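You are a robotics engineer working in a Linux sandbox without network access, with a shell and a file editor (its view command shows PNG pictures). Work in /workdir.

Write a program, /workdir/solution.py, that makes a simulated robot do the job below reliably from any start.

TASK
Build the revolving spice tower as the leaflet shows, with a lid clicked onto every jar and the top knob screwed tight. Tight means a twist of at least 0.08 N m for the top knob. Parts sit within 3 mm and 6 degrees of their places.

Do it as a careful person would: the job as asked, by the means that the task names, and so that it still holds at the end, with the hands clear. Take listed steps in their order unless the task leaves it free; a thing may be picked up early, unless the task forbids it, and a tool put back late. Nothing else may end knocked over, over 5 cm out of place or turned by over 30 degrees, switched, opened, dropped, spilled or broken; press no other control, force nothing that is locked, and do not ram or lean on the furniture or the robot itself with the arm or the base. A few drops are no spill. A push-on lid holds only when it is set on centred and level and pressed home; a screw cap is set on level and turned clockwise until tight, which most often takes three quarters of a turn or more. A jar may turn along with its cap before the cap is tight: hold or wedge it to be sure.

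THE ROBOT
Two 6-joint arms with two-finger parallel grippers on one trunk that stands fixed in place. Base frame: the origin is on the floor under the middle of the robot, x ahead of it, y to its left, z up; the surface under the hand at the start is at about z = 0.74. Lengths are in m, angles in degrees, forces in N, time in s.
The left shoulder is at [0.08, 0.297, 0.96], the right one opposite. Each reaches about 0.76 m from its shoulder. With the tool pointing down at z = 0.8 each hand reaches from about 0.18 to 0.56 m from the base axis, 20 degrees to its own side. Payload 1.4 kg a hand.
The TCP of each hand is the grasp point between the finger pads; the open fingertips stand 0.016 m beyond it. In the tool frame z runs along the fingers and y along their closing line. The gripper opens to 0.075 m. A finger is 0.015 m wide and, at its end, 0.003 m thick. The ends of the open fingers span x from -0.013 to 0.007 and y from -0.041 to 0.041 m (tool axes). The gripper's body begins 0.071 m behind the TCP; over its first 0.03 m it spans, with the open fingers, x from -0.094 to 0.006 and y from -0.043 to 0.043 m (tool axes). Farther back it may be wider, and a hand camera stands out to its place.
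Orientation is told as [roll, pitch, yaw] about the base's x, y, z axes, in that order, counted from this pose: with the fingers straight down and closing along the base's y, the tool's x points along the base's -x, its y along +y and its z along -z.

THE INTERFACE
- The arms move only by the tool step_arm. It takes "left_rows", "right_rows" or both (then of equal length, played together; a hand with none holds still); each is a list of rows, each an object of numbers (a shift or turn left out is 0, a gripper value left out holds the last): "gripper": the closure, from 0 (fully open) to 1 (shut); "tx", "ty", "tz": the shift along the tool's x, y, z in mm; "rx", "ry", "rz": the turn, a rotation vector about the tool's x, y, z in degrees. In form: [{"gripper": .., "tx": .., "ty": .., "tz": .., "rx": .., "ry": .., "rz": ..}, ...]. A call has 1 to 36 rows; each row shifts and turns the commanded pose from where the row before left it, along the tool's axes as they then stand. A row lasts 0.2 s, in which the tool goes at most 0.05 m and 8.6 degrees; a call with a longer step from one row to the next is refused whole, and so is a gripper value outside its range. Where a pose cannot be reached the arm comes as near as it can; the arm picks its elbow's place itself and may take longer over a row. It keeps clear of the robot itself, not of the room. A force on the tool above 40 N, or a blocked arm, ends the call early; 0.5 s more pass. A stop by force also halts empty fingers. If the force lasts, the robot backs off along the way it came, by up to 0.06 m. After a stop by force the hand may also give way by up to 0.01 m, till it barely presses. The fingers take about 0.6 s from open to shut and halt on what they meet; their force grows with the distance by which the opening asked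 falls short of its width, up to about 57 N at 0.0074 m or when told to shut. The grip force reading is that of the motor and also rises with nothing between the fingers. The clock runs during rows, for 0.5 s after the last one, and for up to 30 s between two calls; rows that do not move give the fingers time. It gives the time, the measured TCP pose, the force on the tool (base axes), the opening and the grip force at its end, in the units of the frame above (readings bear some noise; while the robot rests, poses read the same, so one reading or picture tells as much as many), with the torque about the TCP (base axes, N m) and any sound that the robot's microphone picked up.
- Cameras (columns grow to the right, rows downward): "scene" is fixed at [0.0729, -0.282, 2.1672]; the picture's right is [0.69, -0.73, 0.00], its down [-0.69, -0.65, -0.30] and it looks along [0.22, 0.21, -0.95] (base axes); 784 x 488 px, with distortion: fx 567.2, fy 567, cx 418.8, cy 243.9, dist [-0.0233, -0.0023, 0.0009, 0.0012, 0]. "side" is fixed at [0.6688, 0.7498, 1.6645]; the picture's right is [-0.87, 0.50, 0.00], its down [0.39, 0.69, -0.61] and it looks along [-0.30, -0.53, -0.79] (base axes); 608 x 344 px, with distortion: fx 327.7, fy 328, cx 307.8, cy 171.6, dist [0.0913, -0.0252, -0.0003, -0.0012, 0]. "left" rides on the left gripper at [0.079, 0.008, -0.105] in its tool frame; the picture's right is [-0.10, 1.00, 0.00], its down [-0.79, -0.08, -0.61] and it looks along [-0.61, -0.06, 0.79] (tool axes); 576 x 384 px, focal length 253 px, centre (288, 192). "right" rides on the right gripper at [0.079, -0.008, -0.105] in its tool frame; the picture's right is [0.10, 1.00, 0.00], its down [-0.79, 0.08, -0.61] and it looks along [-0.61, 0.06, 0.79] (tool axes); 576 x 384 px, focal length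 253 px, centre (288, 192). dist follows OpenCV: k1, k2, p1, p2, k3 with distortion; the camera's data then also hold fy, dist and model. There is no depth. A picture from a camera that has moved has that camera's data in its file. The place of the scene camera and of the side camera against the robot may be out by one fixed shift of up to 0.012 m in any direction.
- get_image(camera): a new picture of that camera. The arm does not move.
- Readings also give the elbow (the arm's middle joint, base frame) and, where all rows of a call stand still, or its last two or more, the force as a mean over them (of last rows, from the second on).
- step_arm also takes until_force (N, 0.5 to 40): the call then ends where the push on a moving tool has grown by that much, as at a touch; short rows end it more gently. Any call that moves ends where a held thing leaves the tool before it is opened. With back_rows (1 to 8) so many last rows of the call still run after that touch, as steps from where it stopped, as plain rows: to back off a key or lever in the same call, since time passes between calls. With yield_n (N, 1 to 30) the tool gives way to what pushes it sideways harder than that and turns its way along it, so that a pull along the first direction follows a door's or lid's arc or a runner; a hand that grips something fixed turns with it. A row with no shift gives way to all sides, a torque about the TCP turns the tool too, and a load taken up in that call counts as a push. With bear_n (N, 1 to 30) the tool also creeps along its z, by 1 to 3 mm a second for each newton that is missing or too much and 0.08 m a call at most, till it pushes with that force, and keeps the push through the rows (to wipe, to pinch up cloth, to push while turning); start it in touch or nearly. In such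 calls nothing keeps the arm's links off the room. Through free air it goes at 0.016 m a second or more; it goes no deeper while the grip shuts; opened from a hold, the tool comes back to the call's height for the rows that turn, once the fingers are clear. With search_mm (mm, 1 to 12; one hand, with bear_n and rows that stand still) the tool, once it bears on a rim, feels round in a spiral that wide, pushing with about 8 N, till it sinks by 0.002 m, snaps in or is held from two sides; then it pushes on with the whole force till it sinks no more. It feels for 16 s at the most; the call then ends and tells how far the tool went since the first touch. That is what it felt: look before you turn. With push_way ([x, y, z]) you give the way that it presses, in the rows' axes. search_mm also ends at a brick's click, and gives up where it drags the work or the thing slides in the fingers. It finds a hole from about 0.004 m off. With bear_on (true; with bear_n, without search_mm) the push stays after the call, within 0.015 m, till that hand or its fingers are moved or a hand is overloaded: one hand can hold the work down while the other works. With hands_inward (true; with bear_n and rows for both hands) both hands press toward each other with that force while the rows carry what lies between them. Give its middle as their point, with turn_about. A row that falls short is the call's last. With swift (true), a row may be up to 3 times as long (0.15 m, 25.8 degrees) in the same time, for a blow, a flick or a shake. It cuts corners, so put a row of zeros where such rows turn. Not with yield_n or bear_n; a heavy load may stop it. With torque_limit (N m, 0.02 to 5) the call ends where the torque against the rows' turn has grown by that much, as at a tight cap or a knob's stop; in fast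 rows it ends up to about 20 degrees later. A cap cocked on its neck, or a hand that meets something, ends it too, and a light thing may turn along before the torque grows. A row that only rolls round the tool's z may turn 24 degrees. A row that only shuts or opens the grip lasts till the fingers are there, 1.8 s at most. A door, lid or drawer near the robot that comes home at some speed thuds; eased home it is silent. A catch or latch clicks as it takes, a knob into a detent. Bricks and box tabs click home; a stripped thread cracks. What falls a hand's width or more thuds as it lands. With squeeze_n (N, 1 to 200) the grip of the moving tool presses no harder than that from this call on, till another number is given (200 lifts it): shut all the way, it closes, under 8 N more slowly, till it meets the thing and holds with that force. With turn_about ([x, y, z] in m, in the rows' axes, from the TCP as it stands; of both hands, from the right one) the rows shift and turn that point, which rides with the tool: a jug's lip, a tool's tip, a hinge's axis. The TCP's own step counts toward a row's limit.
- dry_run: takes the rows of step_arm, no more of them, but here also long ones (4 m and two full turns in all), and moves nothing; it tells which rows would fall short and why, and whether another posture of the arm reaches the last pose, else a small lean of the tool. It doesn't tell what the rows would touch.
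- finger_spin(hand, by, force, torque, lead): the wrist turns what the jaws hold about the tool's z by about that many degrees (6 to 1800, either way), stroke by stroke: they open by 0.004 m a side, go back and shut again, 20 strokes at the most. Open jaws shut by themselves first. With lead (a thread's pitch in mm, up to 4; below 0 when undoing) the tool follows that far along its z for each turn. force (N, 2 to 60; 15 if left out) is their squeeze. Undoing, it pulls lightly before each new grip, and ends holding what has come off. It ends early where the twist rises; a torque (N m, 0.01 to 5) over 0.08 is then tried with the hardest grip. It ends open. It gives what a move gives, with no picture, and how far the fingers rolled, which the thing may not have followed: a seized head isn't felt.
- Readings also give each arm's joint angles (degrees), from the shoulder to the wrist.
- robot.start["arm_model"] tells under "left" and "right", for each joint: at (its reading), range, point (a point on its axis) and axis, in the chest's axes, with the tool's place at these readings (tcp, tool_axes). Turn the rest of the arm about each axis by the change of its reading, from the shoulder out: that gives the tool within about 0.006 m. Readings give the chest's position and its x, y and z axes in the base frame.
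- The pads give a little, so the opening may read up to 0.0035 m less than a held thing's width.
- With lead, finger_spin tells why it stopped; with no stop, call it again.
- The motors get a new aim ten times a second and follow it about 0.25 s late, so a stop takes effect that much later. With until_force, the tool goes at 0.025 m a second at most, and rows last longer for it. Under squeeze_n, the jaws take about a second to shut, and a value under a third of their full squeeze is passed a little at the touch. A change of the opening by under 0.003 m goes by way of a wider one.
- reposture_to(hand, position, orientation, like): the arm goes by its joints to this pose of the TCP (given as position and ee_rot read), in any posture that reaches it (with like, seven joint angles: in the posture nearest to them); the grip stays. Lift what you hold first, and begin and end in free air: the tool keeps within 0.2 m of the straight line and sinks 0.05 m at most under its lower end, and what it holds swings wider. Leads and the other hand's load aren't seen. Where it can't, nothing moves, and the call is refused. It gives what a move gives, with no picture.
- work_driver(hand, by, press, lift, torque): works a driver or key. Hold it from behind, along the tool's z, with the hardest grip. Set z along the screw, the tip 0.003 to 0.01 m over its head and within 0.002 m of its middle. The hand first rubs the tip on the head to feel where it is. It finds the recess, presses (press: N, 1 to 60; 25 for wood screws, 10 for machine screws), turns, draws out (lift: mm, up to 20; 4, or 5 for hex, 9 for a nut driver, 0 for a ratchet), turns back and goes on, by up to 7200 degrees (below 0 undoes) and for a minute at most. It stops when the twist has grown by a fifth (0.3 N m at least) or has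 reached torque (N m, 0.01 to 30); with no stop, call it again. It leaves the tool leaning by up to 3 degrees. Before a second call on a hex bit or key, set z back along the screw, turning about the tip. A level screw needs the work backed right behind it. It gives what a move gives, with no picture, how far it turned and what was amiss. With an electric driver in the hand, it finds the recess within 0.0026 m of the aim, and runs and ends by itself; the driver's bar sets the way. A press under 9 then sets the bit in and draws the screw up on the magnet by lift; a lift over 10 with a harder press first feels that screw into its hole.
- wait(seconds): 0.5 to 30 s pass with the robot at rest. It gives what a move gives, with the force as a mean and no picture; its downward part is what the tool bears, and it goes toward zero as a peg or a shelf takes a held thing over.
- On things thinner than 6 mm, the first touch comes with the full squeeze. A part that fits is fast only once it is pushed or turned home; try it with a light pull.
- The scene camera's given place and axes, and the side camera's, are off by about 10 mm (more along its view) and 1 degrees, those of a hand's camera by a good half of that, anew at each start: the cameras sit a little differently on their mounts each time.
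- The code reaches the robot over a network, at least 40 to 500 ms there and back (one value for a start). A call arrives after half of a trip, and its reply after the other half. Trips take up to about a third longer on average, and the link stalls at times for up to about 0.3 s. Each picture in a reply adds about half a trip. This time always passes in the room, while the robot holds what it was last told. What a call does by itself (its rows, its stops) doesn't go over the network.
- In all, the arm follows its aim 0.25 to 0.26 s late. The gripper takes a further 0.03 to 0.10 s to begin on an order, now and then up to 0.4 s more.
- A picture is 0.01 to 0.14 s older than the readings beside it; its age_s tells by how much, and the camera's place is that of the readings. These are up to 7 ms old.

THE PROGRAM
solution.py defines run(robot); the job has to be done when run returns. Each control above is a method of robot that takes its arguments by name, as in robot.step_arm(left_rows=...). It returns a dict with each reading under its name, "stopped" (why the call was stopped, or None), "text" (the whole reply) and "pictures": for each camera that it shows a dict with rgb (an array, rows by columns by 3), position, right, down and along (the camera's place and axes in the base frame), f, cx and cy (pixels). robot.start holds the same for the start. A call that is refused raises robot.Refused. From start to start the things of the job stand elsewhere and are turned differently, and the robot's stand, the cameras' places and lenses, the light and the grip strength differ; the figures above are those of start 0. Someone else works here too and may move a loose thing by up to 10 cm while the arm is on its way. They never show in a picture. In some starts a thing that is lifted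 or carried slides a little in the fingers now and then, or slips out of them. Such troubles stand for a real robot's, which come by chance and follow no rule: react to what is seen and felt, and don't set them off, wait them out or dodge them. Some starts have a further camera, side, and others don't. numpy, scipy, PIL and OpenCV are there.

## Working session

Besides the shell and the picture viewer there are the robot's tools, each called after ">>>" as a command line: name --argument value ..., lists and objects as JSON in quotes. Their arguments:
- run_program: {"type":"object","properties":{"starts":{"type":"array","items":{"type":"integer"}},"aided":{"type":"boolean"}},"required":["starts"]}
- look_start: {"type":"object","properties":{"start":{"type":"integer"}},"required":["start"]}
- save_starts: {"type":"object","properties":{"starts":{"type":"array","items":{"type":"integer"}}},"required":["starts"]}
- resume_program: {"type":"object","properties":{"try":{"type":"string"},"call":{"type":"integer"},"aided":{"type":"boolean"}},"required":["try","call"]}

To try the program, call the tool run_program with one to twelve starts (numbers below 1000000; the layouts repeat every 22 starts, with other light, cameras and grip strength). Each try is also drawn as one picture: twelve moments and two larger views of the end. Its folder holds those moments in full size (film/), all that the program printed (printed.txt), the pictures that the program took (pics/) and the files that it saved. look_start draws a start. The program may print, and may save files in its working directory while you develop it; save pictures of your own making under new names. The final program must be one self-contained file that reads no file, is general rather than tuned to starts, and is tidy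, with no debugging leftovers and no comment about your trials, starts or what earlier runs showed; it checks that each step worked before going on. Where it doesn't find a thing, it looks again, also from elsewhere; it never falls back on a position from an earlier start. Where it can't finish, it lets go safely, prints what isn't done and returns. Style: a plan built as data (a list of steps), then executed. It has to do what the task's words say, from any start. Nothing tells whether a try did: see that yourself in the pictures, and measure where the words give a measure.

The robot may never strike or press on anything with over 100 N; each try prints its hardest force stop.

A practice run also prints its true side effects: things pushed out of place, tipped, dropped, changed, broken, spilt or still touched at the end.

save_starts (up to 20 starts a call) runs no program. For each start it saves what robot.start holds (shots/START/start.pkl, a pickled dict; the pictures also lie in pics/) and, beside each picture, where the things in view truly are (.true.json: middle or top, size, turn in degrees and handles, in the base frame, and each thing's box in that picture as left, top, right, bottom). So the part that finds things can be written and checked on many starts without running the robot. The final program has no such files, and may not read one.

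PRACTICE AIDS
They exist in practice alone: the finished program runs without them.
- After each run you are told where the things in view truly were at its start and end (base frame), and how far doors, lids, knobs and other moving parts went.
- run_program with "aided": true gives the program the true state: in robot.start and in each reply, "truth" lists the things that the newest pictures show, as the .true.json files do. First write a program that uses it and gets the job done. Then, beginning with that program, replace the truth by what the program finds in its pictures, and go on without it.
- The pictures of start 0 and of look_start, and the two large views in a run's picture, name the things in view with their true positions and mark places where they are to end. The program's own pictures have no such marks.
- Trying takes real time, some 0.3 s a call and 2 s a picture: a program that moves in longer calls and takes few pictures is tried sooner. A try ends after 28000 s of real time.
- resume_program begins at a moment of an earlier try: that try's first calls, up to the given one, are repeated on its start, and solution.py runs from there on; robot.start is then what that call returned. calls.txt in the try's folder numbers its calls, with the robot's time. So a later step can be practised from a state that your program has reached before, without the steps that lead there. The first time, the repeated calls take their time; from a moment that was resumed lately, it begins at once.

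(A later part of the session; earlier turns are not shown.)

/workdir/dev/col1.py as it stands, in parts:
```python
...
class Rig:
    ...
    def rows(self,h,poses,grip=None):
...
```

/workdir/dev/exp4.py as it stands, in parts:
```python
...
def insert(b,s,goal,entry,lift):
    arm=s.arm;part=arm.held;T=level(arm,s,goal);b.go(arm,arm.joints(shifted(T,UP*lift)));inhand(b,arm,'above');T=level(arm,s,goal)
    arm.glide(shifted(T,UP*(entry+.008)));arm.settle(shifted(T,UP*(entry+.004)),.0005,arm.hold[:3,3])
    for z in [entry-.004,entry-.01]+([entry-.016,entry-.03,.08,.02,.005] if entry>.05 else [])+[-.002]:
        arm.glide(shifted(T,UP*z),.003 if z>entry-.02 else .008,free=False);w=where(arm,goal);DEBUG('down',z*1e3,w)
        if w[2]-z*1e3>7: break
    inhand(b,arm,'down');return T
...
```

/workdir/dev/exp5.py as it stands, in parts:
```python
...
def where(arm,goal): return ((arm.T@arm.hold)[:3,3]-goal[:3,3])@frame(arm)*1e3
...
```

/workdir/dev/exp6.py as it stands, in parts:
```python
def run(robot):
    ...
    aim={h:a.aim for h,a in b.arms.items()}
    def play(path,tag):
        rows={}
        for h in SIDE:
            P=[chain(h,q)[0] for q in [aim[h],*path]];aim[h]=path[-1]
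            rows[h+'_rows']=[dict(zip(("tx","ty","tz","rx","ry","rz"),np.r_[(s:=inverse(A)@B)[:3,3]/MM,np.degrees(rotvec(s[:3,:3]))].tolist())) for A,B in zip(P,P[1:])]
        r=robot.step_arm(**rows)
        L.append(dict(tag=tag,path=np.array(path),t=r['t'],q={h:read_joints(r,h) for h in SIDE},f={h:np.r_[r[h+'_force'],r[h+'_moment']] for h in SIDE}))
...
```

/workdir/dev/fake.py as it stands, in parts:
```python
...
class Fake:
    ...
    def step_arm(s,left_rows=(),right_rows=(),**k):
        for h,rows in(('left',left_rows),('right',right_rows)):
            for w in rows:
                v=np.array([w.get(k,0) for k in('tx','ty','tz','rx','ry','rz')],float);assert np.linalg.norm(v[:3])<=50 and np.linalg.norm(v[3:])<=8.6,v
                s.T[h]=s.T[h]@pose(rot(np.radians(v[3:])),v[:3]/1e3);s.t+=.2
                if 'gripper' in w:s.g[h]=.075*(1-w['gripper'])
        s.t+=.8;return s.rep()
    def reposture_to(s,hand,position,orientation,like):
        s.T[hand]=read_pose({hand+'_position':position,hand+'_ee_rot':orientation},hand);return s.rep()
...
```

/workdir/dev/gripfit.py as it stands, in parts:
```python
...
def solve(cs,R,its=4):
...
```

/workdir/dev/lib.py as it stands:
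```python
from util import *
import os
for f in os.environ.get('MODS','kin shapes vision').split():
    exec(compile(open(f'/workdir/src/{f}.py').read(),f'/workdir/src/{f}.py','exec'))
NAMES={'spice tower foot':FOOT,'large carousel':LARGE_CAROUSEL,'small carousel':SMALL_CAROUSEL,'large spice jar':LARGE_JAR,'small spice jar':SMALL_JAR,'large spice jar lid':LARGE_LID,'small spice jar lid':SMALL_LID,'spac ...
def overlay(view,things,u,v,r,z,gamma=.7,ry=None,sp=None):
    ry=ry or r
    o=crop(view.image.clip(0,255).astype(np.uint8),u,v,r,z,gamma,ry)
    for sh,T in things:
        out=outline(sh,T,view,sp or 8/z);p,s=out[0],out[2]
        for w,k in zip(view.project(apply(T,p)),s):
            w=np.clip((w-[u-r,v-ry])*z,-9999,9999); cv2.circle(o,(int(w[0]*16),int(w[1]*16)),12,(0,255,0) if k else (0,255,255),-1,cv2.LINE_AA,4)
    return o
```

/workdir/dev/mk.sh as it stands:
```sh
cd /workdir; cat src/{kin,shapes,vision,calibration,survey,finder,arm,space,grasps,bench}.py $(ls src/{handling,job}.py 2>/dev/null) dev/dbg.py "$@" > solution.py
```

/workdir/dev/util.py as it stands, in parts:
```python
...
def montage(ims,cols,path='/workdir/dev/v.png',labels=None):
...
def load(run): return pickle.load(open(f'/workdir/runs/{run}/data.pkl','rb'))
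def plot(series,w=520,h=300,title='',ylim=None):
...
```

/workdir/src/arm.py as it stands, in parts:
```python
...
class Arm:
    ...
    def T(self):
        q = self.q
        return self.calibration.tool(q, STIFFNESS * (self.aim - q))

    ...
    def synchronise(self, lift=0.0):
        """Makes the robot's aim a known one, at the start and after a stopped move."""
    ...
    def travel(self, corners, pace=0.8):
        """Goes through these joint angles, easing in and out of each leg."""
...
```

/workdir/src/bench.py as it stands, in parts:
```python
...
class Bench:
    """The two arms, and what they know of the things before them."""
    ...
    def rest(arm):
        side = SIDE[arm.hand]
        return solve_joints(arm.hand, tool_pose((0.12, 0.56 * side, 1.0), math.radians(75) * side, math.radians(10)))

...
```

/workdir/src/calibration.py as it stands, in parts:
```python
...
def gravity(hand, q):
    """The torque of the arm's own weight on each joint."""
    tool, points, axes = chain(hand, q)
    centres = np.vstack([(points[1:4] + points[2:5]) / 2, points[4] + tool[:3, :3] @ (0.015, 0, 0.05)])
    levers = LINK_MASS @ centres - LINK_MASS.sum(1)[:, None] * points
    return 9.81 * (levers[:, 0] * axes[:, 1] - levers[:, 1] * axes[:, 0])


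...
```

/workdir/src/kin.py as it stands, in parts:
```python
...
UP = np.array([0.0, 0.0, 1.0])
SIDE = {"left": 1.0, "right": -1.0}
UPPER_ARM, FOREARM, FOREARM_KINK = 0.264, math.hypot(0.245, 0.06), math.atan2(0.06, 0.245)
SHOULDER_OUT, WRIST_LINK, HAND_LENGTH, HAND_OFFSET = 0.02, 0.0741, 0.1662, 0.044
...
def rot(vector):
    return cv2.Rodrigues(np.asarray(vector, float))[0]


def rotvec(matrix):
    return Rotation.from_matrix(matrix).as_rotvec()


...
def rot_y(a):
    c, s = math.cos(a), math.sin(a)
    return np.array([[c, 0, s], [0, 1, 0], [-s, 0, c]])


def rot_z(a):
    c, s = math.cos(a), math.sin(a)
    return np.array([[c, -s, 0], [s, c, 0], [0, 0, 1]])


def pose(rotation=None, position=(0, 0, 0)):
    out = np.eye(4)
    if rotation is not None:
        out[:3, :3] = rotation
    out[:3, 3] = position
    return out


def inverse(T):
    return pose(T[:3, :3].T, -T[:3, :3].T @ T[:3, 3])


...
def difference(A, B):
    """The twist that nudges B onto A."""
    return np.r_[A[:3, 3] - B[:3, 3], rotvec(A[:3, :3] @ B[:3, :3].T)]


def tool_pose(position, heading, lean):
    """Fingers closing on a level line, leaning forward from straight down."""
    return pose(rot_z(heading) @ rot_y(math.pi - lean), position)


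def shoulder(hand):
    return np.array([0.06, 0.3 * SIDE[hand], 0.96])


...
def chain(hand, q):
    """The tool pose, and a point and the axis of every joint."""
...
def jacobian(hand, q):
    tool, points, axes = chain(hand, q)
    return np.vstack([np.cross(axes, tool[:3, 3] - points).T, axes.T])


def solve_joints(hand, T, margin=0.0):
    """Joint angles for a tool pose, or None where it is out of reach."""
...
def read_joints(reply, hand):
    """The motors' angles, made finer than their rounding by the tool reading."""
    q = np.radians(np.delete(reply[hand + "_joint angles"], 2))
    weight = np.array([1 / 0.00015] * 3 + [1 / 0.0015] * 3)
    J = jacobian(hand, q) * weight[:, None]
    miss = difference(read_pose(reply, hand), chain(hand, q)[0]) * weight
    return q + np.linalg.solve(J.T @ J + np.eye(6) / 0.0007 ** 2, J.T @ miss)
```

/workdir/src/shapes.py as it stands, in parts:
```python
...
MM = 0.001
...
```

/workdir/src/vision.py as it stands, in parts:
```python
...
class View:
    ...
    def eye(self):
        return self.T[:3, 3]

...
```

View /workdir/dev/v.png

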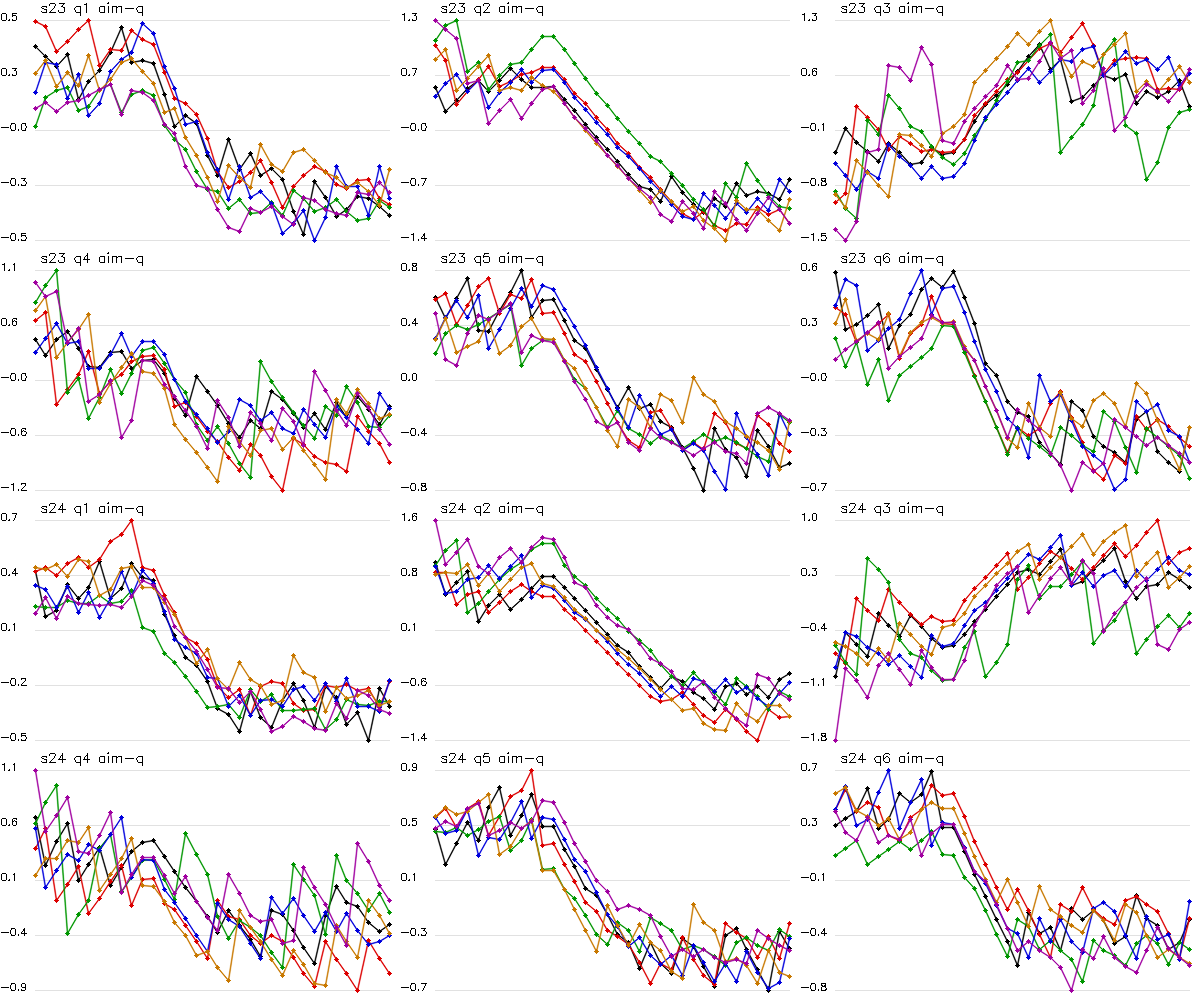

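```bash
cd /workdir/dev; cat > f2.py <<'E'
import os;os.environ['MODS']='kin shapes vision calibration'
from lib import *
np.set_printoptions(precision=2)
L=load('009_start23');E=[e for e in L if e['tag'][0]==1 and e['tag'][1] in('big','up','wait','down')]
q=np.degrees([e['q']['right'] for e in E]);d=np.diff(q,axis=0)
for j in range(6): print(' '.join('%4.0f'%(x*100) for x in d[:,j]))
# random moves: lag times direction, by rows
for k in range(3):
  for n in (2,4,10):
    R=[[] for _ in range(6)]
    for s in (23,24,26):
      L=load(f'009_start{s}')
      for h in SIDE:
        for a,e in zip(L,L[1:]):
          if e['tag']==(k,'rand',n):
            m=np.degrees(e['q'][h]-a['q'][h]);lag=np.degrees(e['path'][-1]-e['q'][h])
            for j in range(6):
              if abs(m[j])>.3: R[j].append(lag[j]*np.sign(m[j]))
    print(k,n,np.array([np.mean(r) for r in R]),np.array([np.std(r) for r in R]))
  print('g',gravity('left',[e for e in L if e['tag'][0]==k][0]['path'][-1]))
E
python3 f2.py
```

```text
   9   28    8   21    1   32   10    7   13   21    6   -1  -17   -1   -6   -5   -3  -32   -9  -10  -36   -5  -12  -24  -17  -10   -9  -13  -10  -18  -11   -8  -32
   2   66    0   -0    1   58   12   19   -1   25    7   -1    3    1    1   -1   -1   -1    0   -0  -30   -2   -2  -21    2   -6   -0  -64   -5  -14   -1   -3  -53
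   1  -73   -0    2   -1  -94  -13   -3   -1  -44   -9   -0  -25    0   -0   -0   -1   28   -0    0   59   42   -3   21    0    2    1   88    3   28   -1   -1   34
  -0   79   -0    1   -1  108   -5   -1    0   34    2    0   23   -0   -1    0   -0  -73    1    0  -41  -18    8  -28   -1   -1    1  -99   -0  -40   -0    1  -19
  -1   41   10   11   -0   39    9    1    9   29    1    0   -9    0   -1    1   -3  -49   -9   -1  -39  -10    1  -49   -3   -9   -1   -9   -9  -10  -10   -1  -50
   1   39   11   18    0   40    1    9   12   18   -1   -0   -7   -0   -1    1  -10  -40   -1  -10  -40   -0  -10  -30  -19  -10   -1  -40  -10    1   -0   -1  -39
0 2 [0.23 0.59 0.35 0.32 0.37 0.34] [0.15 0.2  0.31 0.32 0.15 0.18]
0 4 [0.31 0.65 0.54 0.46 0.43 0.34] [0.13 0.17 0.28 0.3  0.14 0.16]
0 10 [0.23 0.62 0.39 0.26 0.38 0.28] [0.15 0.18 0.24 0.33 0.14 0.16]
g [ 0.    6.67  4.55  0.22  0.   -0.  ]
1 2 [0.28 0.9  0.47 0.41 0.4  0.29] [0.13 0.18 0.34 0.28 0.18 0.17]
1 4 [0.24 0.84 0.45 0.33 0.41 0.3 ] [0.09 0.21 0.35 0.3  0.17 0.2 ]
1 10 [0.24 0.76 0.44 0.25 0.39 0.23] [0.09 0.33 0.31 0.34 0.18 0.24]
g [ 0.    9.57  5.12  0.67 -0.    0.  ]
2 2 [0.2  0.91 0.06 0.39 0.36 0.35] [0.11 0.47 0.76 0.49 0.22 0.19]
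2 4 [0.2  0.82 0.17 0.4  0.52 0.35] [0.09 0.46 0.84 0.5  0.23 0.15]
2 10 [0.24 1.   0.21 0.24 0.48 0.3 ] [0.09 0.53 0.78 0.57 0.24 0.14]
g [ 0.   12.21  5.59  0.96 -0.    0.  ]
```

```bash
cd /workdir/dev; cat > f3.py <<'E'
import os;os.environ['MODS']='kin shapes vision calibration'
from lib import *
np.set_printoptions(precision=2)
for k in range(3):
  X=[];Y=[];C=[];Fq=[]
  for s in (23,24,26):
      L=load(f'009_start{s}')
      for h in SIDE:
        for a,e in zip(L,L[1:]):
          if e['tag'][:2]==(k,'rand'):
            m=np.degrees(e['q'][h]-a['q'][h]);lag=np.degrees(e['path'][-1]-e['q'][h]);J=jacobian(h,e['q'][h])
            Fq.append(np.r_[lag,J.T@e['f'][h]])
            if (abs(m)>.15).all():
              f=np.array([.24,[.62,.83,.95][k],.5,.33,.4,.3]);r=lag-f*np.sign(m)
              c=jacobian('left',e['q'][h])@np.radians(r);C.append(np.r_[c[:3]*1e3,np.degrees(c[3:])]);Y.append(r);X.append(np.degrees(e['path'][-1]-a['path'][-1]))
  C=np.array(C);print(k,len(C),'mean',C.mean(0),'std',C.std(0));print(np.corrcoef(np.array(Y).T)[1:4].round(1))
  Fq=np.array(Fq)
  print('torque vs lag slope',np.array([np.polyfit(np.radians(Fq[:,j]),Fq[:,6+j],1)[0] for j in range(6)]),'corr',np.array([np.corrcoef(Fq[:,j],Fq[:,6+j])[0,1] for j in range(6)]))
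L=load('009_start23');E=[e for e in L if e['tag'][0]==1 and e['tag'][1] in('big','up','wait','down')]
t=np.array([jacobian('right',e['q']['right']).T@e['f']['right'] for e in E])
for j in range(6): print(' '.join('%4.0f'%(x*100) for x in t[:,j]))
E
python3 f3.py
```

```text
0 72 mean [ 0.5   1.    0.17  0.24  0.02 -0.02] std [0.7  1.48 1.54 0.33 0.13 0.17]
[[ 0.   1.  -0.4  0.3 -0.1  0. ]
 [ 0.1 -0.4  1.  -0.6  0.  -0.1]
 [-0.   0.3 -0.6  1.  -0.   0.2]]
torque vs lag slope [-30.46 -11.03 -54.6    6.36  -3.78  -3.63] corr [-0.55 -0.28 -0.64  0.1  -0.21 -0.5 ]
1 90 mean [-0.15  0.98  1.04  0.25  0.1  -0.05] std [0.92 1.25 2.4  0.36 0.15 0.16]
[[-0.1  1.  -0.4  0.4 -0.  -0.1]
 [ 0.  -0.4  1.  -0.6  0.2  0.1]
 [ 0.4  0.4 -0.6  1.   0.  -0. ]]
torque vs lag slope [-36.11 -13.93 -65.22  14.32  -3.28  -4.57] corr [-0.49 -0.32 -0.67  0.17 -0.22 -0.56]
2 93 mean [-0.23  0.33  1.71  0.17  0.16  0.03] std [1.17 1.75 5.21 0.6  0.14 0.14]
[[-0.2  1.  -0.7  0.7 -0.4 -0. ]
 [ 0.2 -0.7  1.  -0.8  0.4  0.1]
 [-0.3  0.7 -0.8  1.  -0.4 -0.1]]
torque vs lag slope [-32.28 -10.21 -13.06  -5.92  -3.86  -4.69] corr [-0.33 -0.22 -0.18 -0.07 -0.29 -0.64]
  -8  -50   -7  -39  -17    9  -30  -31    1    5  -27   -4  -12  -10    3    2    7    4    3   34   13   42   34   19   30   28   11   71   38   -5   48   32   42   36
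  57   -1   51   22   62   45   79  -22   49   77    7   26   70   15  -17    6    3  -18  -38  -27  -16  -51  -35   13  -52  -21    2   -8   29   29  -84  -61    4  -29
 177   71  124   90  123  105  164   -4  132  164   42  134  124   -4  -47  -23   10   32  -84  -66  -68 -201  -73  -71 -133  -90  -61  -70   66   -5 -154 -109  -50  -96
 133   61   87   70   81   72  111    7   97  116   33  109   82   -7  -34  -22   11   37  -59  -47  -53 -155  -50  -69  -95  -69  -54  -57   44  -17 -102  -71  -46  -70
   3   16    1   12    5   -4   10   11   -2   -7    4   -1   -2    2   -1   -3   -2   -2   -0  -12   -6  -15  -10   -6   -9   -3   -5  -22  -15    2  -12   -6  -13   -9
  -5   -9   -6  -12   -4   -3   -9   -1   -3   -6   -4   -2    2   -1    3    2    0    5    1    3    5    8    3    4    5    9    7    8   10    5    6    5    7    6
```

```bash
cd /workdir/dev; cat > f4.py <<'E'
import os;os.environ['MODS']='kin shapes vision calibration'
from lib import *
np.set_printoptions(precision=2)
def Rb(ax,a):
    c,s=np.cos(a),np.sin(a);R=np.zeros(a.shape+(3,3));i,j,k=ax,(ax+1)%3,(ax+2)%3
    R[...,i,i]=1;R[...,j,j]=c;R[...,k,k]=c;R[...,j,k]=-s;R[...,k,j]=s;return R
def fk(q):
    R1=Rb(2,-q[:,0]);p1=np.zeros((len(q),3));x=R1[:,:,0];p2=p1+SHOULDER_OUT*x;a=q[:,1]+q[:,2]-FOREARM_KINK
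    p3=p2+UPPER_ARM*(np.sin(q[:,1:2])*x+np.cos(q[:,1:2])*UP);p4=p3+FOREARM*(np.sin(a)[:,None]*x+np.cos(a)[:,None]*UP)
    R4=R1@Rb(1,q[:,1:4].sum(1));p5=p4+WRIST_LINK*R4[:,:,2];R5=R4@Rb(0,-(q[:,4]-np.pi/2));R6=R5@Rb(2,-q[:,5]);p=p5+HAND_LENGTH*R6[:,:,2]+HAND_OFFSET*R6[:,:,0]
    A=np.stack([-UP+p1,R1[:,:,1],R1[:,:,1],R1[:,:,1],-R4[:,:,0],-R5[:,:,2]],1);P=np.stack([p1,p2,p3,p4,p5,p5],1)
    return p,R6,np.concatenate([np.cross(A,p[:,None]-P),A],2).transpose(0,2,1)
def ik(q,goal,w,lam,tp,tr):
    P,R,_=fk(goal);q=q.copy()
    for it in range(25):
        p,r,J=fk(q);D=R@r.transpose(0,2,1);er=np.stack([D[:,2,1]-D[:,1,2],D[:,0,2]-D[:,2,0],D[:,1,0]-D[:,0,1]],1)/2;ep=P-p
        act=(np.linalg.norm(ep,axis=1)>tp)|(np.linalg.norm(er,axis=1)>tr)
        if not act.any():break
        J[:,3:]*=w;q+=act[:,None]*(J.transpose(0,2,1)@np.linalg.solve(J@J.transpose(0,2,1)+lam**2*np.eye(6),np.c_[ep,w*er][...,None]))[...,0]
    return q
Ls=[load(f'009_start{s}') for s in (23,24,26)];N=len(Ls[0])//3
Q=np.array([[L[k*N+i]['q'][h] for L in Ls for h in SIDE for k in range(3)] for i in range(N)])
A=np.array([[L[k*N+i]['path'][-1] for L in Ls for h in SIDE for k in range(3)] for i in range(N)])
NR=np.array([[len(L[k*N+i]['path'])-1 for L in Ls for h in SIDE for k in range(3)] for i in range(N)])
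F=np.radians([[.25,[.62,.83,.95][k],.5,.36,.42,.32] for _ in range(6) for k in range(3)])
def sim(seed,w,lam,tp,tr,fs=1,sub=2,n=N):
    aim=A[0].copy();E=[]
    for i in range(1,n):
        q=Q[i-1].copy()
        if seed: aim=q.copy()
        for t in range(1,(NR[i].max()+1)*sub+1):
            if seed==2: aim=q.copy()
            g=A[i-1]+(A[i]-A[i-1])*np.minimum(t/sub/NR[i],1)[:,None];aim=ik(aim,g,w,lam,tp,tr) if w else g;q=np.clip(q,aim-F*fs,aim+F*fs)
        E.append(np.degrees(q-Q[i]))
    E=np.array(E);return E-E.mean(0)
if __name__=='__main__':
    E=sim(0,0,0,0,0);print('exact',E[:34].std((0,1)),E[34:].std((0,1)))
    for j in (1,2,3,4): print('corr between arms q%d'%(j+1),[np.corrcoef(E[a:b,k::3,j].T)[np.triu_indices(6,1)].mean().round(2) for a,b in((0,34),(34,99)) for k in range(3)])
    res=[]
    for seed in (0,1,2):
      for w in (.1,.3,1):
        for lam in (.01,.03,.06):
          for tp in (.001,.002,.004):
            for tr in (.005,.01,.02,.04):
              E=sim(seed,w,lam,tp,tr,n=35);res.append((E.std(),seed,w,lam,tp,tr,E.std((0,1))))
    for r in sorted(res,key=lambda r:r[0])[:8]:print(r)
E
time python3 f4.py
```

```text
exact [0.1  0.18 0.29 0.25 0.14 0.13] [0.12 0.24 0.46 0.34 0.15 0.14]
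corr between arms q2 [np.float64(0.33), np.float64(0.51), np.float64(0.12), np.float64(0.34), np.float64(0.35), np.float64(0.56)]
corr between arms q3 [np.float64(0.07), np.float64(0.18), np.float64(0.13), np.float64(0.39), np.float64(0.23), np.float64(0.57)]
corr between arms q4 [np.float64(0.07), np.float64(0.28), np.float64(0.21), np.float64(0.31), np.float64(0.41), np.float64(0.49)]
corr between arms q5 [np.float64(0.29), np.float64(0.14), np.float64(-0.01), np.float64(0.2), np.float64(0.24), np.float64(0.32)]
(np.float64(0.17423066738618567), 1, 1, 0.01, 0.001, 0.01, array([0.09, 0.15, 0.26, 0.23, 0.13, 0.12]))
(np.float64(0.17423066738618567), 1, 1, 0.01, 0.001, 0.02, array([0.09, 0.15, 0.26, 0.23, 0.13, 0.12]))
(np.float64(0.17423066738618567), 1, 1, 0.01, 0.001, 0.04, array([0.09, 0.15, 0.26, 0.23, 0.13, 0.12]))
(np.float64(0.174295038062848), 1, 0.3, 0.01, 0.001, 0.01, array([0.09, 0.15, 0.26, 0.23, 0.13, 0.12]))
(np.float64(0.174295038062848), 1, 0.3, 0.01, 0.001, 0.02, array([0.09, 0.15, 0.26, 0.23, 0.13, 0.12]))
(np.float64(0.174295038062848), 1, 0.3, 0.01, 0.001, 0.04, array([0.09, 0.15, 0.26, 0.23, 0.13, 0.12]))
(np.float64(0.17432450862966922), 1, 1, 0.01, 0.001, 0.005, array([0.09, 0.15, 0.26, 0.23, 0.13, 0.12]))
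(np.float64(0.17438976424391375), 1, 0.3, 0.01, 0.001, 0.005, array([0.09, 0.15, 0.26, 0.23, 0.13, 0.12]))
real	0m23.110s
user	0m21.284s
sys	0m0.089s
```

```bash
cd /workdir/dev; cat > f5.py <<'E'
from f4 import *
for col in (5,2,0):
  q=Q[1:35,col];d=np.degrees(np.diff(q,axis=0));print('col',col,np.degrees(A[1,col]))
  for j in range(6): print(' '.join('%4.0f'%(x*100) for x in d[:,j]))
  p=fk(q)[0]@rot_z(-A[1,col,0]);pa=fk(A[1:35,col])[0]@rot_z(-A[1,col,0]);print('step',(pa[1]-pa[0])*1e3)
  for j in range(3): print(' '.join('%4.1f'%(x*1e3) for x in np.diff(p,axis=0)[:,j]))
E
python3 f5.py
```

```text
col 5 [-82.5   64.24  43.35  24.91  92.5    2.5 ]
  12   19   11   14   13   12   13   29    4   16    4   -4  -10    1   -6  -13   -5   -7  -13  -26  -13  -17  -10  -12  -28  -13  -11  -13  -14  -26  -14  -21  -10
  26   26   71   12   67   -1    1   39   -4   -2   -4    6    2   -2    1    3   -3    1   -2   -4    6   -6  -40   -1    4  -61   -0    4   -0  -36  -35   -1    3
  -2  -38 -102  -19 -120  -12    1  -56    6   80    3  -13   -0   -1    1  -10   33   14   -6   -9   35    5   81   -1  -12   92   -0  -12    0   23   28   -2   -9
  30    9   68    1   91    8    1   75   -3  -48    1    9   -2   -0    1    8  -65    2   16  -52   -3    3  -49   -1   10  -92    5    5    1  -48   -0    8    0
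  48   19   -8    1   18    9    9   51    3   19    2   -2   -0   -1    1  -10  -19   -0   -9  -31   -9  -11  -11  -10  -20  -19   -9  -13   -8  -52  -19  -11  -10
   9   10   10    9   41    8   10   10    1   19    0   -0   -8   -0   -1    0  -31   -8  -10   -1   -8   -1  -31  -10  -20  -40  -11   -9  -10  -20  -10  -11   -9
step [-0.2 -1.4 -1. ]
-1.4  0.7  0.3  0.5  0.2  0.2 -0.1 -1.2 -0.1 -1.3 -0.1  0.1  0.0  0.1 -0.1  0.1  1.1 -0.6 -0.3  2.2 -1.3 -0.2 -0.7  0.1  0.0  0.7 -0.2  0.2 -0.1  1.4 -0.5 -0.2  0.2
-0.1 -1.7 -1.5 -1.6 -1.3 -1.2 -1.3 -1.9 -0.3 -1.4 -0.4  0.4  1.2 -0.1  0.7  1.2  0.2  0.8  1.3  2.1  1.3  1.7  1.1  1.1  2.7  1.3  1.0  1.2  1.5  1.6  1.1  2.2  1.0
-3.5 -0.4 -2.6  0.0 -1.5  0.7 -0.2 -2.3  0.1 -4.1  0.2 -0.0 -0.2  0.3 -0.2  0.2 -0.3 -1.1  0.2  2.4 -3.0  0.2  0.0  0.2  0.1  2.7 -0.1  0.2 -0.0  3.6  1.9  0.0  0.2
col 2 [-82.5   64.24  43.35  24.91  92.5    2.5 ]
   1   12   14   26   13    7   12   29    6   13    2   -1   -8  -10   -5   -6  -14   -7  -20   -8  -15  -20   -9  -27  -11   -9  -17  -19  -10  -11  -16  -24  -12
  -4    9   78    5   47   -2    2   12   -0   -2   -0    2    3    3    3   -0    1    1    0    1  -10    0    0    2   -3    6  -68    2  -57    5    4   -2  -13
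   6   -2 -138    2  -63    2    7   -9    3   -1    8    1   -7   -5   -9   -9   -9   12   -4    1  162   -3   -2   -9  -49   -3  122   24   73   -7  -29   -4   11
  -3   -1  143   -0   57   -7  -13   40   -6  -10   -2    1    2   -2   19    2  -29    2    5    1 -137    6    2    1   -2   -2  -48   -6  -45    2   10  -13  -28
   1    9   18   11   11   10    9   59    3    9   -0   -0   -1   -8   -2   -0  -28   -2  -11   -8  -21  -11  -10  -20  -20  -10  -18  -11  -11  -10  -11  -49   -9
  31    2   39    1   39    1   10   10   10    2    1   -0   -1   -1   -0    1  -31   -9  -11  -10  -31  -11   -9  -11  -38   -9    0   -1  -40  -10  -10  -10   -2
step [-0.2 -1.4 -1. ]
-0.0 -0.0 -1.0 -0.1 -0.4  0.2  0.2 -1.3  0.1  0.4 -0.2 -0.1  0.1  0.2 -0.3  0.3  1.3 -0.5 -0.1 -0.1 -1.2 -0.1 -0.0  0.2  1.9  0.1 -1.8 -0.8 -0.3  0.1  0.6  0.6  0.7
-0.4 -1.1 -1.4 -2.7 -1.4 -0.5 -1.2 -1.6 -0.7 -1.2 -0.3  0.1  0.9  0.9  0.5  0.7  1.0  0.8  2.0  0.8  1.4  2.0  0.8  2.6  1.0  0.8  1.4  1.8  1.1  1.0  1.6  1.4  1.1
 0.1 -0.8 -2.7 -0.6 -2.3  0.3 -0.4 -1.7 -0.0  0.5 -0.5 -0.3  0.1  0.0 -0.1  0.6  1.2 -1.0  0.0 -0.2 -6.7  0.0  0.0  0.3  3.8 -0.4  0.2 -1.8  2.3 -0.1  1.3  0.8  1.3
col 0 [-82.5   18.91 105.7   42.9   92.5    2.5 ]
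  20   20   10   36    6   10    6    3   32   14    1   -0    0  -20  -11    0   -5  -32   -1  -23   -4  -18  -10    0   -4  -40   -7   -6  -18  -21  -14  -11  -11
  44    1    0    5   29    1    0   29   24   15   -0    0   -1    1    2   -0    0    1   -0  -11   -1  -46    5    0   -5  -33   -5  -43   -0  -20  -12   -8  -39
 -44    2   -4   -3  -38   -4   -0  -17  -34   -7   -2   -1   -8   -7    4    1   -1   -5    0   47    2   68   10    0    2   20    9   51    1   22    7    1   47
  32   -2    7   33   34   15   -0   14   33    6   -1   -1   12    3  -56    1   -1    4    0  -33   -7  -54   -7    0   -1  -29    1  -42    1  -37   -2    1  -34
  30    0    0   53   16   -0    2   -2   50    3   -1    0   -0   -9    0   -0   -2  -29    0  -18   -3  -10   -0    0    1  -60    0   -9   -1  -49   -3    0  -18
  48   12   10    9   40    2    9    1    9   20  -10   -0    0    8   -8    0   -9  -12   -0   -9   -8  -51  -10    0   -9  -12   -9  -40  -19    8   -8  -10  -40
step [ 0.03 -0.6  -0.24]
 0.6 -0.1 -0.1 -1.3  0.3 -0.4  0.0 -0.0  0.3 -0.1  0.2  0.1 -0.0  0.3  2.1 -0.1  0.1  0.1 -0.0 -1.2  0.2 -1.0 -0.4  0.0 -0.0  0.5 -0.5 -0.6 -0.1  0.6 -0.2 -0.0 -0.8
-0.7 -1.3 -0.6 -0.7 -0.3 -0.6 -0.4 -0.2 -0.6 -0.9 -0.0  0.0 -0.0  0.9  0.7 -0.0  0.3  1.2  0.1  0.9  0.3  1.2  0.7  0.0  0.3  0.8  0.5  0.4  1.2 -0.2  0.8  0.8  0.4
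-0.7 -0.2  0.1 -0.2 -0.1  0.1  0.0 -1.0  0.1 -0.6  0.1  0.0  0.4  0.2 -0.2 -0.0  0.0  0.1 -0.0 -1.3 -0.1 -0.2 -0.7  0.0  0.2  1.0 -0.1  0.4 -0.0  0.3  0.4  0.4  0.3
```

```bash
cd /workdir; sed -i 's/^    def play(path,tag):/    def play(path,tag):\n        path=list(path[:-1])+[path[-1]+rad([0,0,0,0,0,2]),path[-1],path[-1]]/' dev/exp6.py; bash dev/mk.sh dev/exp6.py
```

```text
(no output)
```

>>> run_program --starts '[23]' --aided true

```text
start 23: the program ran to its end; ended at 444 s after 229 calls; force stops 0; side effects: none; picture: runs/010_start23/film.png
truly, at the start (base frame, m): spice tower foot middle [0.49, 0.09, 0.838], turned -90.0 degrees; large carousel middle [0.523, 0.302, 0.764], turned 84.0 degrees; large spice jar middle [0.258, 0.217, 0.761], turned 96.0 degrees; large spice jar middle [0.327, 0.073, 0.776], turned 114.0 degrees; large spice jar middle [0.283, 0.491, 0.767], turned 131.0 degrees; large spice jar middle [0.287, 0.367, 0.767], turned -94.0 degrees; small carousel middle [0.528, -0.095, 0.78], turned -90.0 degrees; small spice jar middle [0.521, -0.199, 0.772], turned 57.0 degrees; small spice jar middle [0.309, -0.333, 0.763], turned 14.0 degrees; small spice jar middle [0.259, -0.145, 0.758], turned 88.0 degrees; small spice jar middle [0.292, -0.022, 0.763], turned -62.0 degrees; spacer tube middle [0.278, -0.21, 0.767], turned -85.0 degrees; large spice jar lid middle [0.458, 0.538, 0.746], turned 98.0 degrees; large spice jar lid middle [0.627, 0.466, 0.751], turned 59.0 degrees; large spice jar lid middle [0.71, 0.363, 0.746], turned 159.0 degrees; large spice jar lid middle [0.361, 0.526, 0.746], turned -67.0 degrees
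truly, at the end (base frame, m): spice tower foot middle [0.49, 0.09, 0.838], turned -90.0 degrees; large carousel middle [0.523, 0.302, 0.764], turned 84.0 degrees; large spice jar middle [0.258, 0.217, 0.761], turned 96.0 degrees; large spice jar middle [0.327, 0.073, 0.776], turned 114.0 degrees; large spice jar middle [0.283, 0.491, 0.767], turned 131.0 degrees; large spice jar middle [0.287, 0.367, 0.767], turned -94.0 degrees; small carousel middle [0.528, -0.095, 0.78], turned -90.0 degrees; small spice jar middle [0.521, -0.199, 0.772], turned 57.0 degrees; small spice jar middle [0.309, -0.333, 0.763], turned 14.0 degrees; small spice jar middle [0.259, -0.145, 0.758], turned 88.0 degrees; small spice jar middle [0.292, -0.022, 0.763], turned -62.0 degrees; spacer tube middle [0.278, -0.21, 0.767], turned -85.0 degrees; large spice jar lid middle [0.458, 0.538, 0.746], turned 98.0 degrees; large spice jar lid middle [0.627, 0.466, 0.751], turned 59.0 degrees; large spice jar lid middle [0.71, 0.363, 0.746], turned 159.0 degrees; large spice jar lid middle [0.361, 0.526, 0.746], turned -67.0 degrees
```

```bash
cd /workdir/dev; cat > f6.py <<'E'
from util import *
ims=[]
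L=load(sys.argv[1])
for j in range(6):
    ser=[]
    for h in ('left','right'):
      for k in range(3):
        E=[e for e in L if e['tag'][0]==k and e['tag'][1] in('big','up','wait','down')]
        ser.append((np.arange(len(E)),np.degrees([e['path'][-1][j]-e['q'][h][j] for e in E])))
    ims.append(plot(ser,400,250,f'q{j+1} aim-q'))
montage(ims,3)
for L in (load('009_start23'),L):
  for k in range(3):
      S=[]
      for h in ('left','right'):
        R=[[] for _ in range(6)]
        for a,e in zip(L,L[1:]):
          if e['tag'][:2]==(k,'rand'):
            m=np.degrees(e['q'][h]-a['q'][h]);lag=np.degrees(e['path'][-1]-e['q'][h])
            for j in range(6):
              if abs(m[j])>.3: R[j].append(lag[j]*np.sign(m[j]))
        S+=[np.array([np.mean(r) for r in R]).round(2),np.array([np.std(r) for r in R]).round(2)]
      print(k,*S)
E
python3 f6.py 010_start23
```

```text
0 [0.3  0.67 0.39 0.27 0.41 0.28] [0.16 0.22 0.29 0.36 0.16 0.16] [0.26 0.52 0.45 0.32 0.39 0.31] [0.13 0.2  0.32 0.4  0.14 0.18]
1 [0.29 0.81 0.42 0.27 0.45 0.27] [0.1  0.3  0.42 0.38 0.17 0.22] [0.25 0.8  0.43 0.27 0.38 0.25] [0.11 0.35 0.3  0.29 0.19 0.2 ]
2 [ 0.23  0.8  -0.05  0.28  0.46  0.32] [0.13 0.63 1.01 0.67 0.19 0.14] [0.22 0.87 0.09 0.3  0.42 0.32] [0.08 0.64 0.83 0.51 0.23 0.18]
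0 [ 0.21  0.55  0.56  0.23  0.33 -0.02] [0.18 0.47 0.83 0.22 0.1  0.32] [ 0.19  0.44  0.45  0.21  0.25 -0.04] [0.12 0.43 0.76 0.2  0.1  0.29]
1 [ 0.24  0.68  0.5   0.21  0.27 -0.05] [0.09 1.11 2.61 1.25 0.11 0.47] [ 0.18  0.56  0.43  0.25  0.25 -0.02] [0.09 1.08 2.58 1.16 0.11 0.45]
2 [ 0.19  0.67  0.47  0.18  0.33 -0.03] [0.1  2.79 6.89 3.85 0.17 0.5 ] [ 0.15  0.59 -0.11  0.16  0.29  0.02] [0.09 2.66 6.83 3.82 0.19 0.45]
```

View /workdir/dev/v.png

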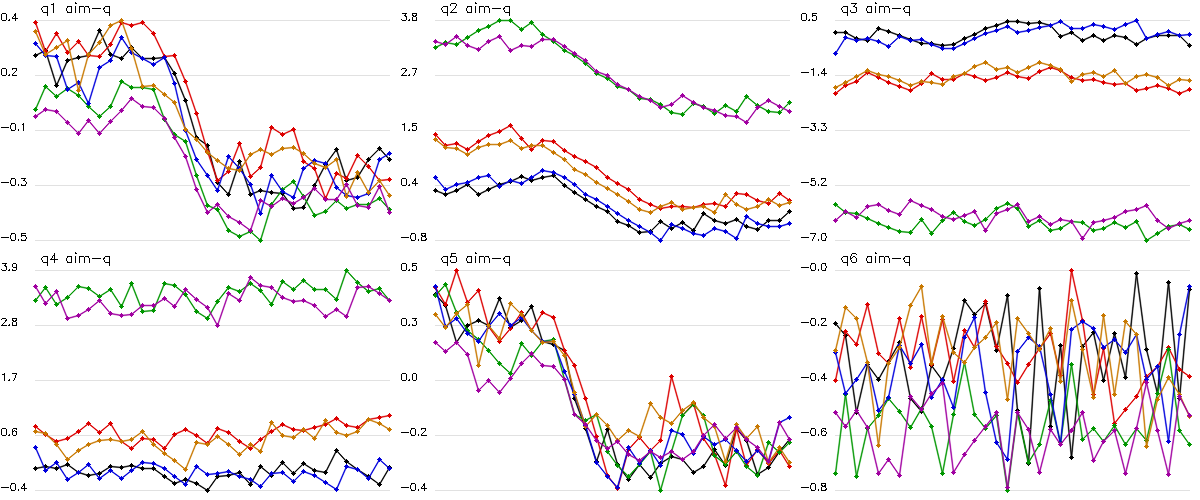

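```bash
cd /workdir/dev; cat > f7.py <<'E'
import os;os.environ['MODS']='kin shapes vision calibration'
from lib import *
ims=[]
for run in ('009_start23','010_start23'):
  L=load(run)
  for h in SIDE:
    D=[];w=np.zeros(6)
    for a,e in zip(L,L[1:]):
        m=e['q'][h]-a['q'][h];w=np.where(abs(m)>.002,np.sign(m),w);f=np.radians([.24,[.62,.83,.95][e['tag'][0]],.5,.33,.4,.3])
        d=difference(chain('left',e['path'][-1])[0],chain('left',e['q'][h]+w*f)[0]);D.append(np.r_[d[:3]*1e3,np.degrees(d[3:])])
    D=np.array(D);D=cv2.blur(D,(1,5))
    ims+=[plot([(np.arange(len(D)),D[:,j]) for j in range(3)],600,200,run+h+' xyz'),plot([(np.arange(len(D)),D[:,j]) for j in range(3,6)],600,200,'rot')]
montage(ims,2)
E
python3 f7.py
```

```text
(no output)
```

View /workdir/dev/v.png

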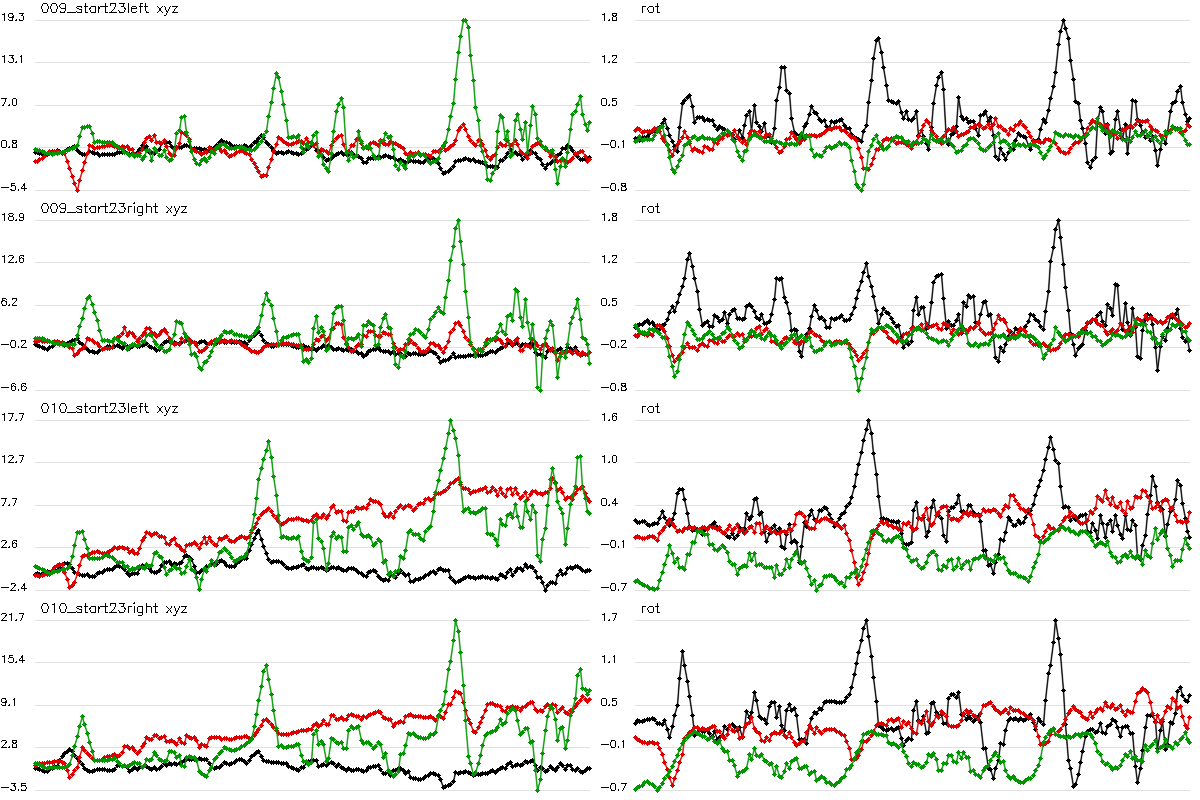

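```bash
cd /workdir; cat > dev/exp6.py <<'E'
def run(robot):
    rad=np.radians;rng=np.random.default_rng(1);b=Bench(robot);L=[]
    for a in b.arms.values(): a.travel([b.rest(a)]);a.synchronise(.02)
    aim={h:a.aim for h,a in b.arms.items()};cmd={h:chain(h,aim[h])[0] for h in SIDE}
    def play(path,tag):
        path=list(path[:-1])+[path[-1]+rad([0,0,0,0,0,1.5]),path[-1],path[-1]];rows=[];h='right'
        for q in path:
            s=inverse(cmd[h])@chain(h,q)[0];v=np.r_[(s[:3,3]/MM).round(1),np.degrees(rotvec(s[:3,:3])).round(1)]
            cmd[h]=cmd[h]@pose(rot(rad(v[3:])),v[:3]*MM);rows.append(dict(zip(("tx","ty","tz","rx","ry","rz"),v.tolist())))
        t0=robot.step_arm(right_rows=rows)['t'];aim['left']=q=path[-1];T=chain('left',q)[0]
        r=robot.reposture_to(hand='left',position=T[:3,3].tolist(),orientation=Rotation.from_matrix(T[:3,:3]@rot_y(math.pi)).as_euler("xyz",degrees=True).tolist(),like=np.insert(np.degrees(q),2,0).tolist())
        L.append(dict(tag=tag,path=np.array(path),t=r['t'],dt=r['t']-t0,q={h:read_joints(r,h) for h in SIDE},f={h:np.r_[r[h+'_force'],r[h+'_moment']] for h in SIDE}))
    for k,(r,lean) in enumerate(((.35,15),(.52,35),(.66,50))):
        q=solve_joints('left',tool_pose(shoulder('left')+[r*math.cos(rad(85)),r*math.sin(rad(85)),-.08],rad(85),rad(lean)))
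        play(list(np.linspace(aim['left'],q,14)[1:]),(k,'go'));D=rad([1,1,-1,1,1,1.])
        play(list(np.linspace(q,q+2.5*D,6)[1:]),(k,'big'))
        for i in range(10): play([aim['left']+.15*D]*2,(k,'up'))
        for i in range(20): play([aim['left']-.15*D]*2,(k,'down'))
        for i in range(20):
            to=q+rad(rng.uniform(-2.5,2.5,6));n=int(rng.choice([2,4]));play(list(np.linspace(aim['left'],to,n+1)[1:])+[to],(k,'rand',n))
    pickle.dump(L,open('data.pkl','wb'));print(np.percentile([e['dt'] for e in L],[0,50,90]))
E
bash dev/mk.sh dev/exp6.py
```

```text
(no output)
```

>>> run_program --starts '[23]' --aided true

```text
start 23: the program ran to its end; ended at 400 s after 316 calls; force stops 0; side effects: none; picture: runs/011_start23/film.png
truly, at the start (base frame, m): spice tower foot middle [0.49, 0.09, 0.838], turned -90.0 degrees; large carousel middle [0.523, 0.302, 0.764], turned 84.0 degrees; large spice jar middle [0.258, 0.217, 0.761], turned 96.0 degrees; large spice jar middle [0.327, 0.073, 0.776], turned 114.0 degrees; large spice jar middle [0.283, 0.491, 0.767], turned 131.0 degrees; large spice jar middle [0.287, 0.367, 0.767], turned -94.0 degrees; small carousel middle [0.528, -0.095, 0.78], turned -90.0 degrees; small spice jar middle [0.521, -0.199, 0.772], turned 57.0 degrees; small spice jar middle [0.309, -0.333, 0.763], turned 14.0 degrees; small spice jar middle [0.259, -0.145, 0.758], turned 88.0 degrees; small spice jar middle [0.292, -0.022, 0.763], turned -62.0 degrees; spacer tube middle [0.278, -0.21, 0.767], turned -85.0 degrees; large spice jar lid middle [0.458, 0.538, 0.746], turned 98.0 degrees; large spice jar lid middle [0.627, 0.466, 0.751], turned 59.0 degrees; large spice jar lid middle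 [0.71, 0.363, 0.746], turned 159.0 degrees; large spice jar lid middle [0.361, 0.526, 0.746], turned -67.0 degrees
truly, at the end (base frame, m): spice tower foot middle [0.49, 0.09, 0.838], turned -90.0 degrees; large carousel middle [0.523, 0.302, 0.764], turned 84.0 degrees; large spice jar middle [0.258, 0.217, 0.761], turned 96.0 degrees; large spice jar middle [0.327, 0.073, 0.776], turned 114.0 degrees; large spice jar middle [0.283, 0.491, 0.767], turned 131.0 degrees; large spice jar middle [0.287, 0.367, 0.767], turned -94.0 degrees; small carousel middle [0.528, -0.095, 0.78], turned -90.0 degrees; small spice jar middle [0.521, -0.199, 0.772], turned 57.0 degrees; small spice jar middle [0.309, -0.333, 0.763], turned 14.0 degrees; small spice jar middle [0.259, -0.145, 0.758], turned 88.0 degrees; small spice jar middle [0.292, -0.022, 0.763], turned -62.0 degrees; spacer tube middle [0.278, -0.21, 0.767], turned -85.0 degrees; large spice jar lid middle [0.458, 0.538, 0.746], turned 98.0 degrees; large spice jar lid middle [0.627, 0.466, 0.751], turned 59.0 degrees; large spice jar lid middle [0.71, 0.363, 0.746], turned 159.0 degrees; large spice jar lid middle [0.361, 0.526, 0.746], turned -67.0 degrees
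[0.8 0.8 0.9]
```

```bash
cd /workdir/dev; python3 f6.py 011_start23 | tail -3
```

```text
0 [0.34 0.76 0.46 0.34 0.49 0.33] [0.1  0.19 0.17 0.2  0.16 0.15] [0.22 0.53 0.44 0.16 0.24 0.06] [0.07 0.13 0.16 0.23 0.08 0.32]
1 [0.3  1.05 0.53 0.45 0.39 0.35] [0.1  0.14 0.31 0.28 0.17 0.16] [ 0.22  0.7   0.37  0.28  0.23 -0.08] [0.07 0.26 0.36 0.22 0.11 0.36]
2 [0.4  1.08 0.46 0.35 0.45 0.31] [0.11 0.39 0.41 0.37 0.15 0.15] [0.24 0.92 0.24 0.06 0.2  0.06] [0.1  0.26 0.39 0.34 0.1  0.33]
```

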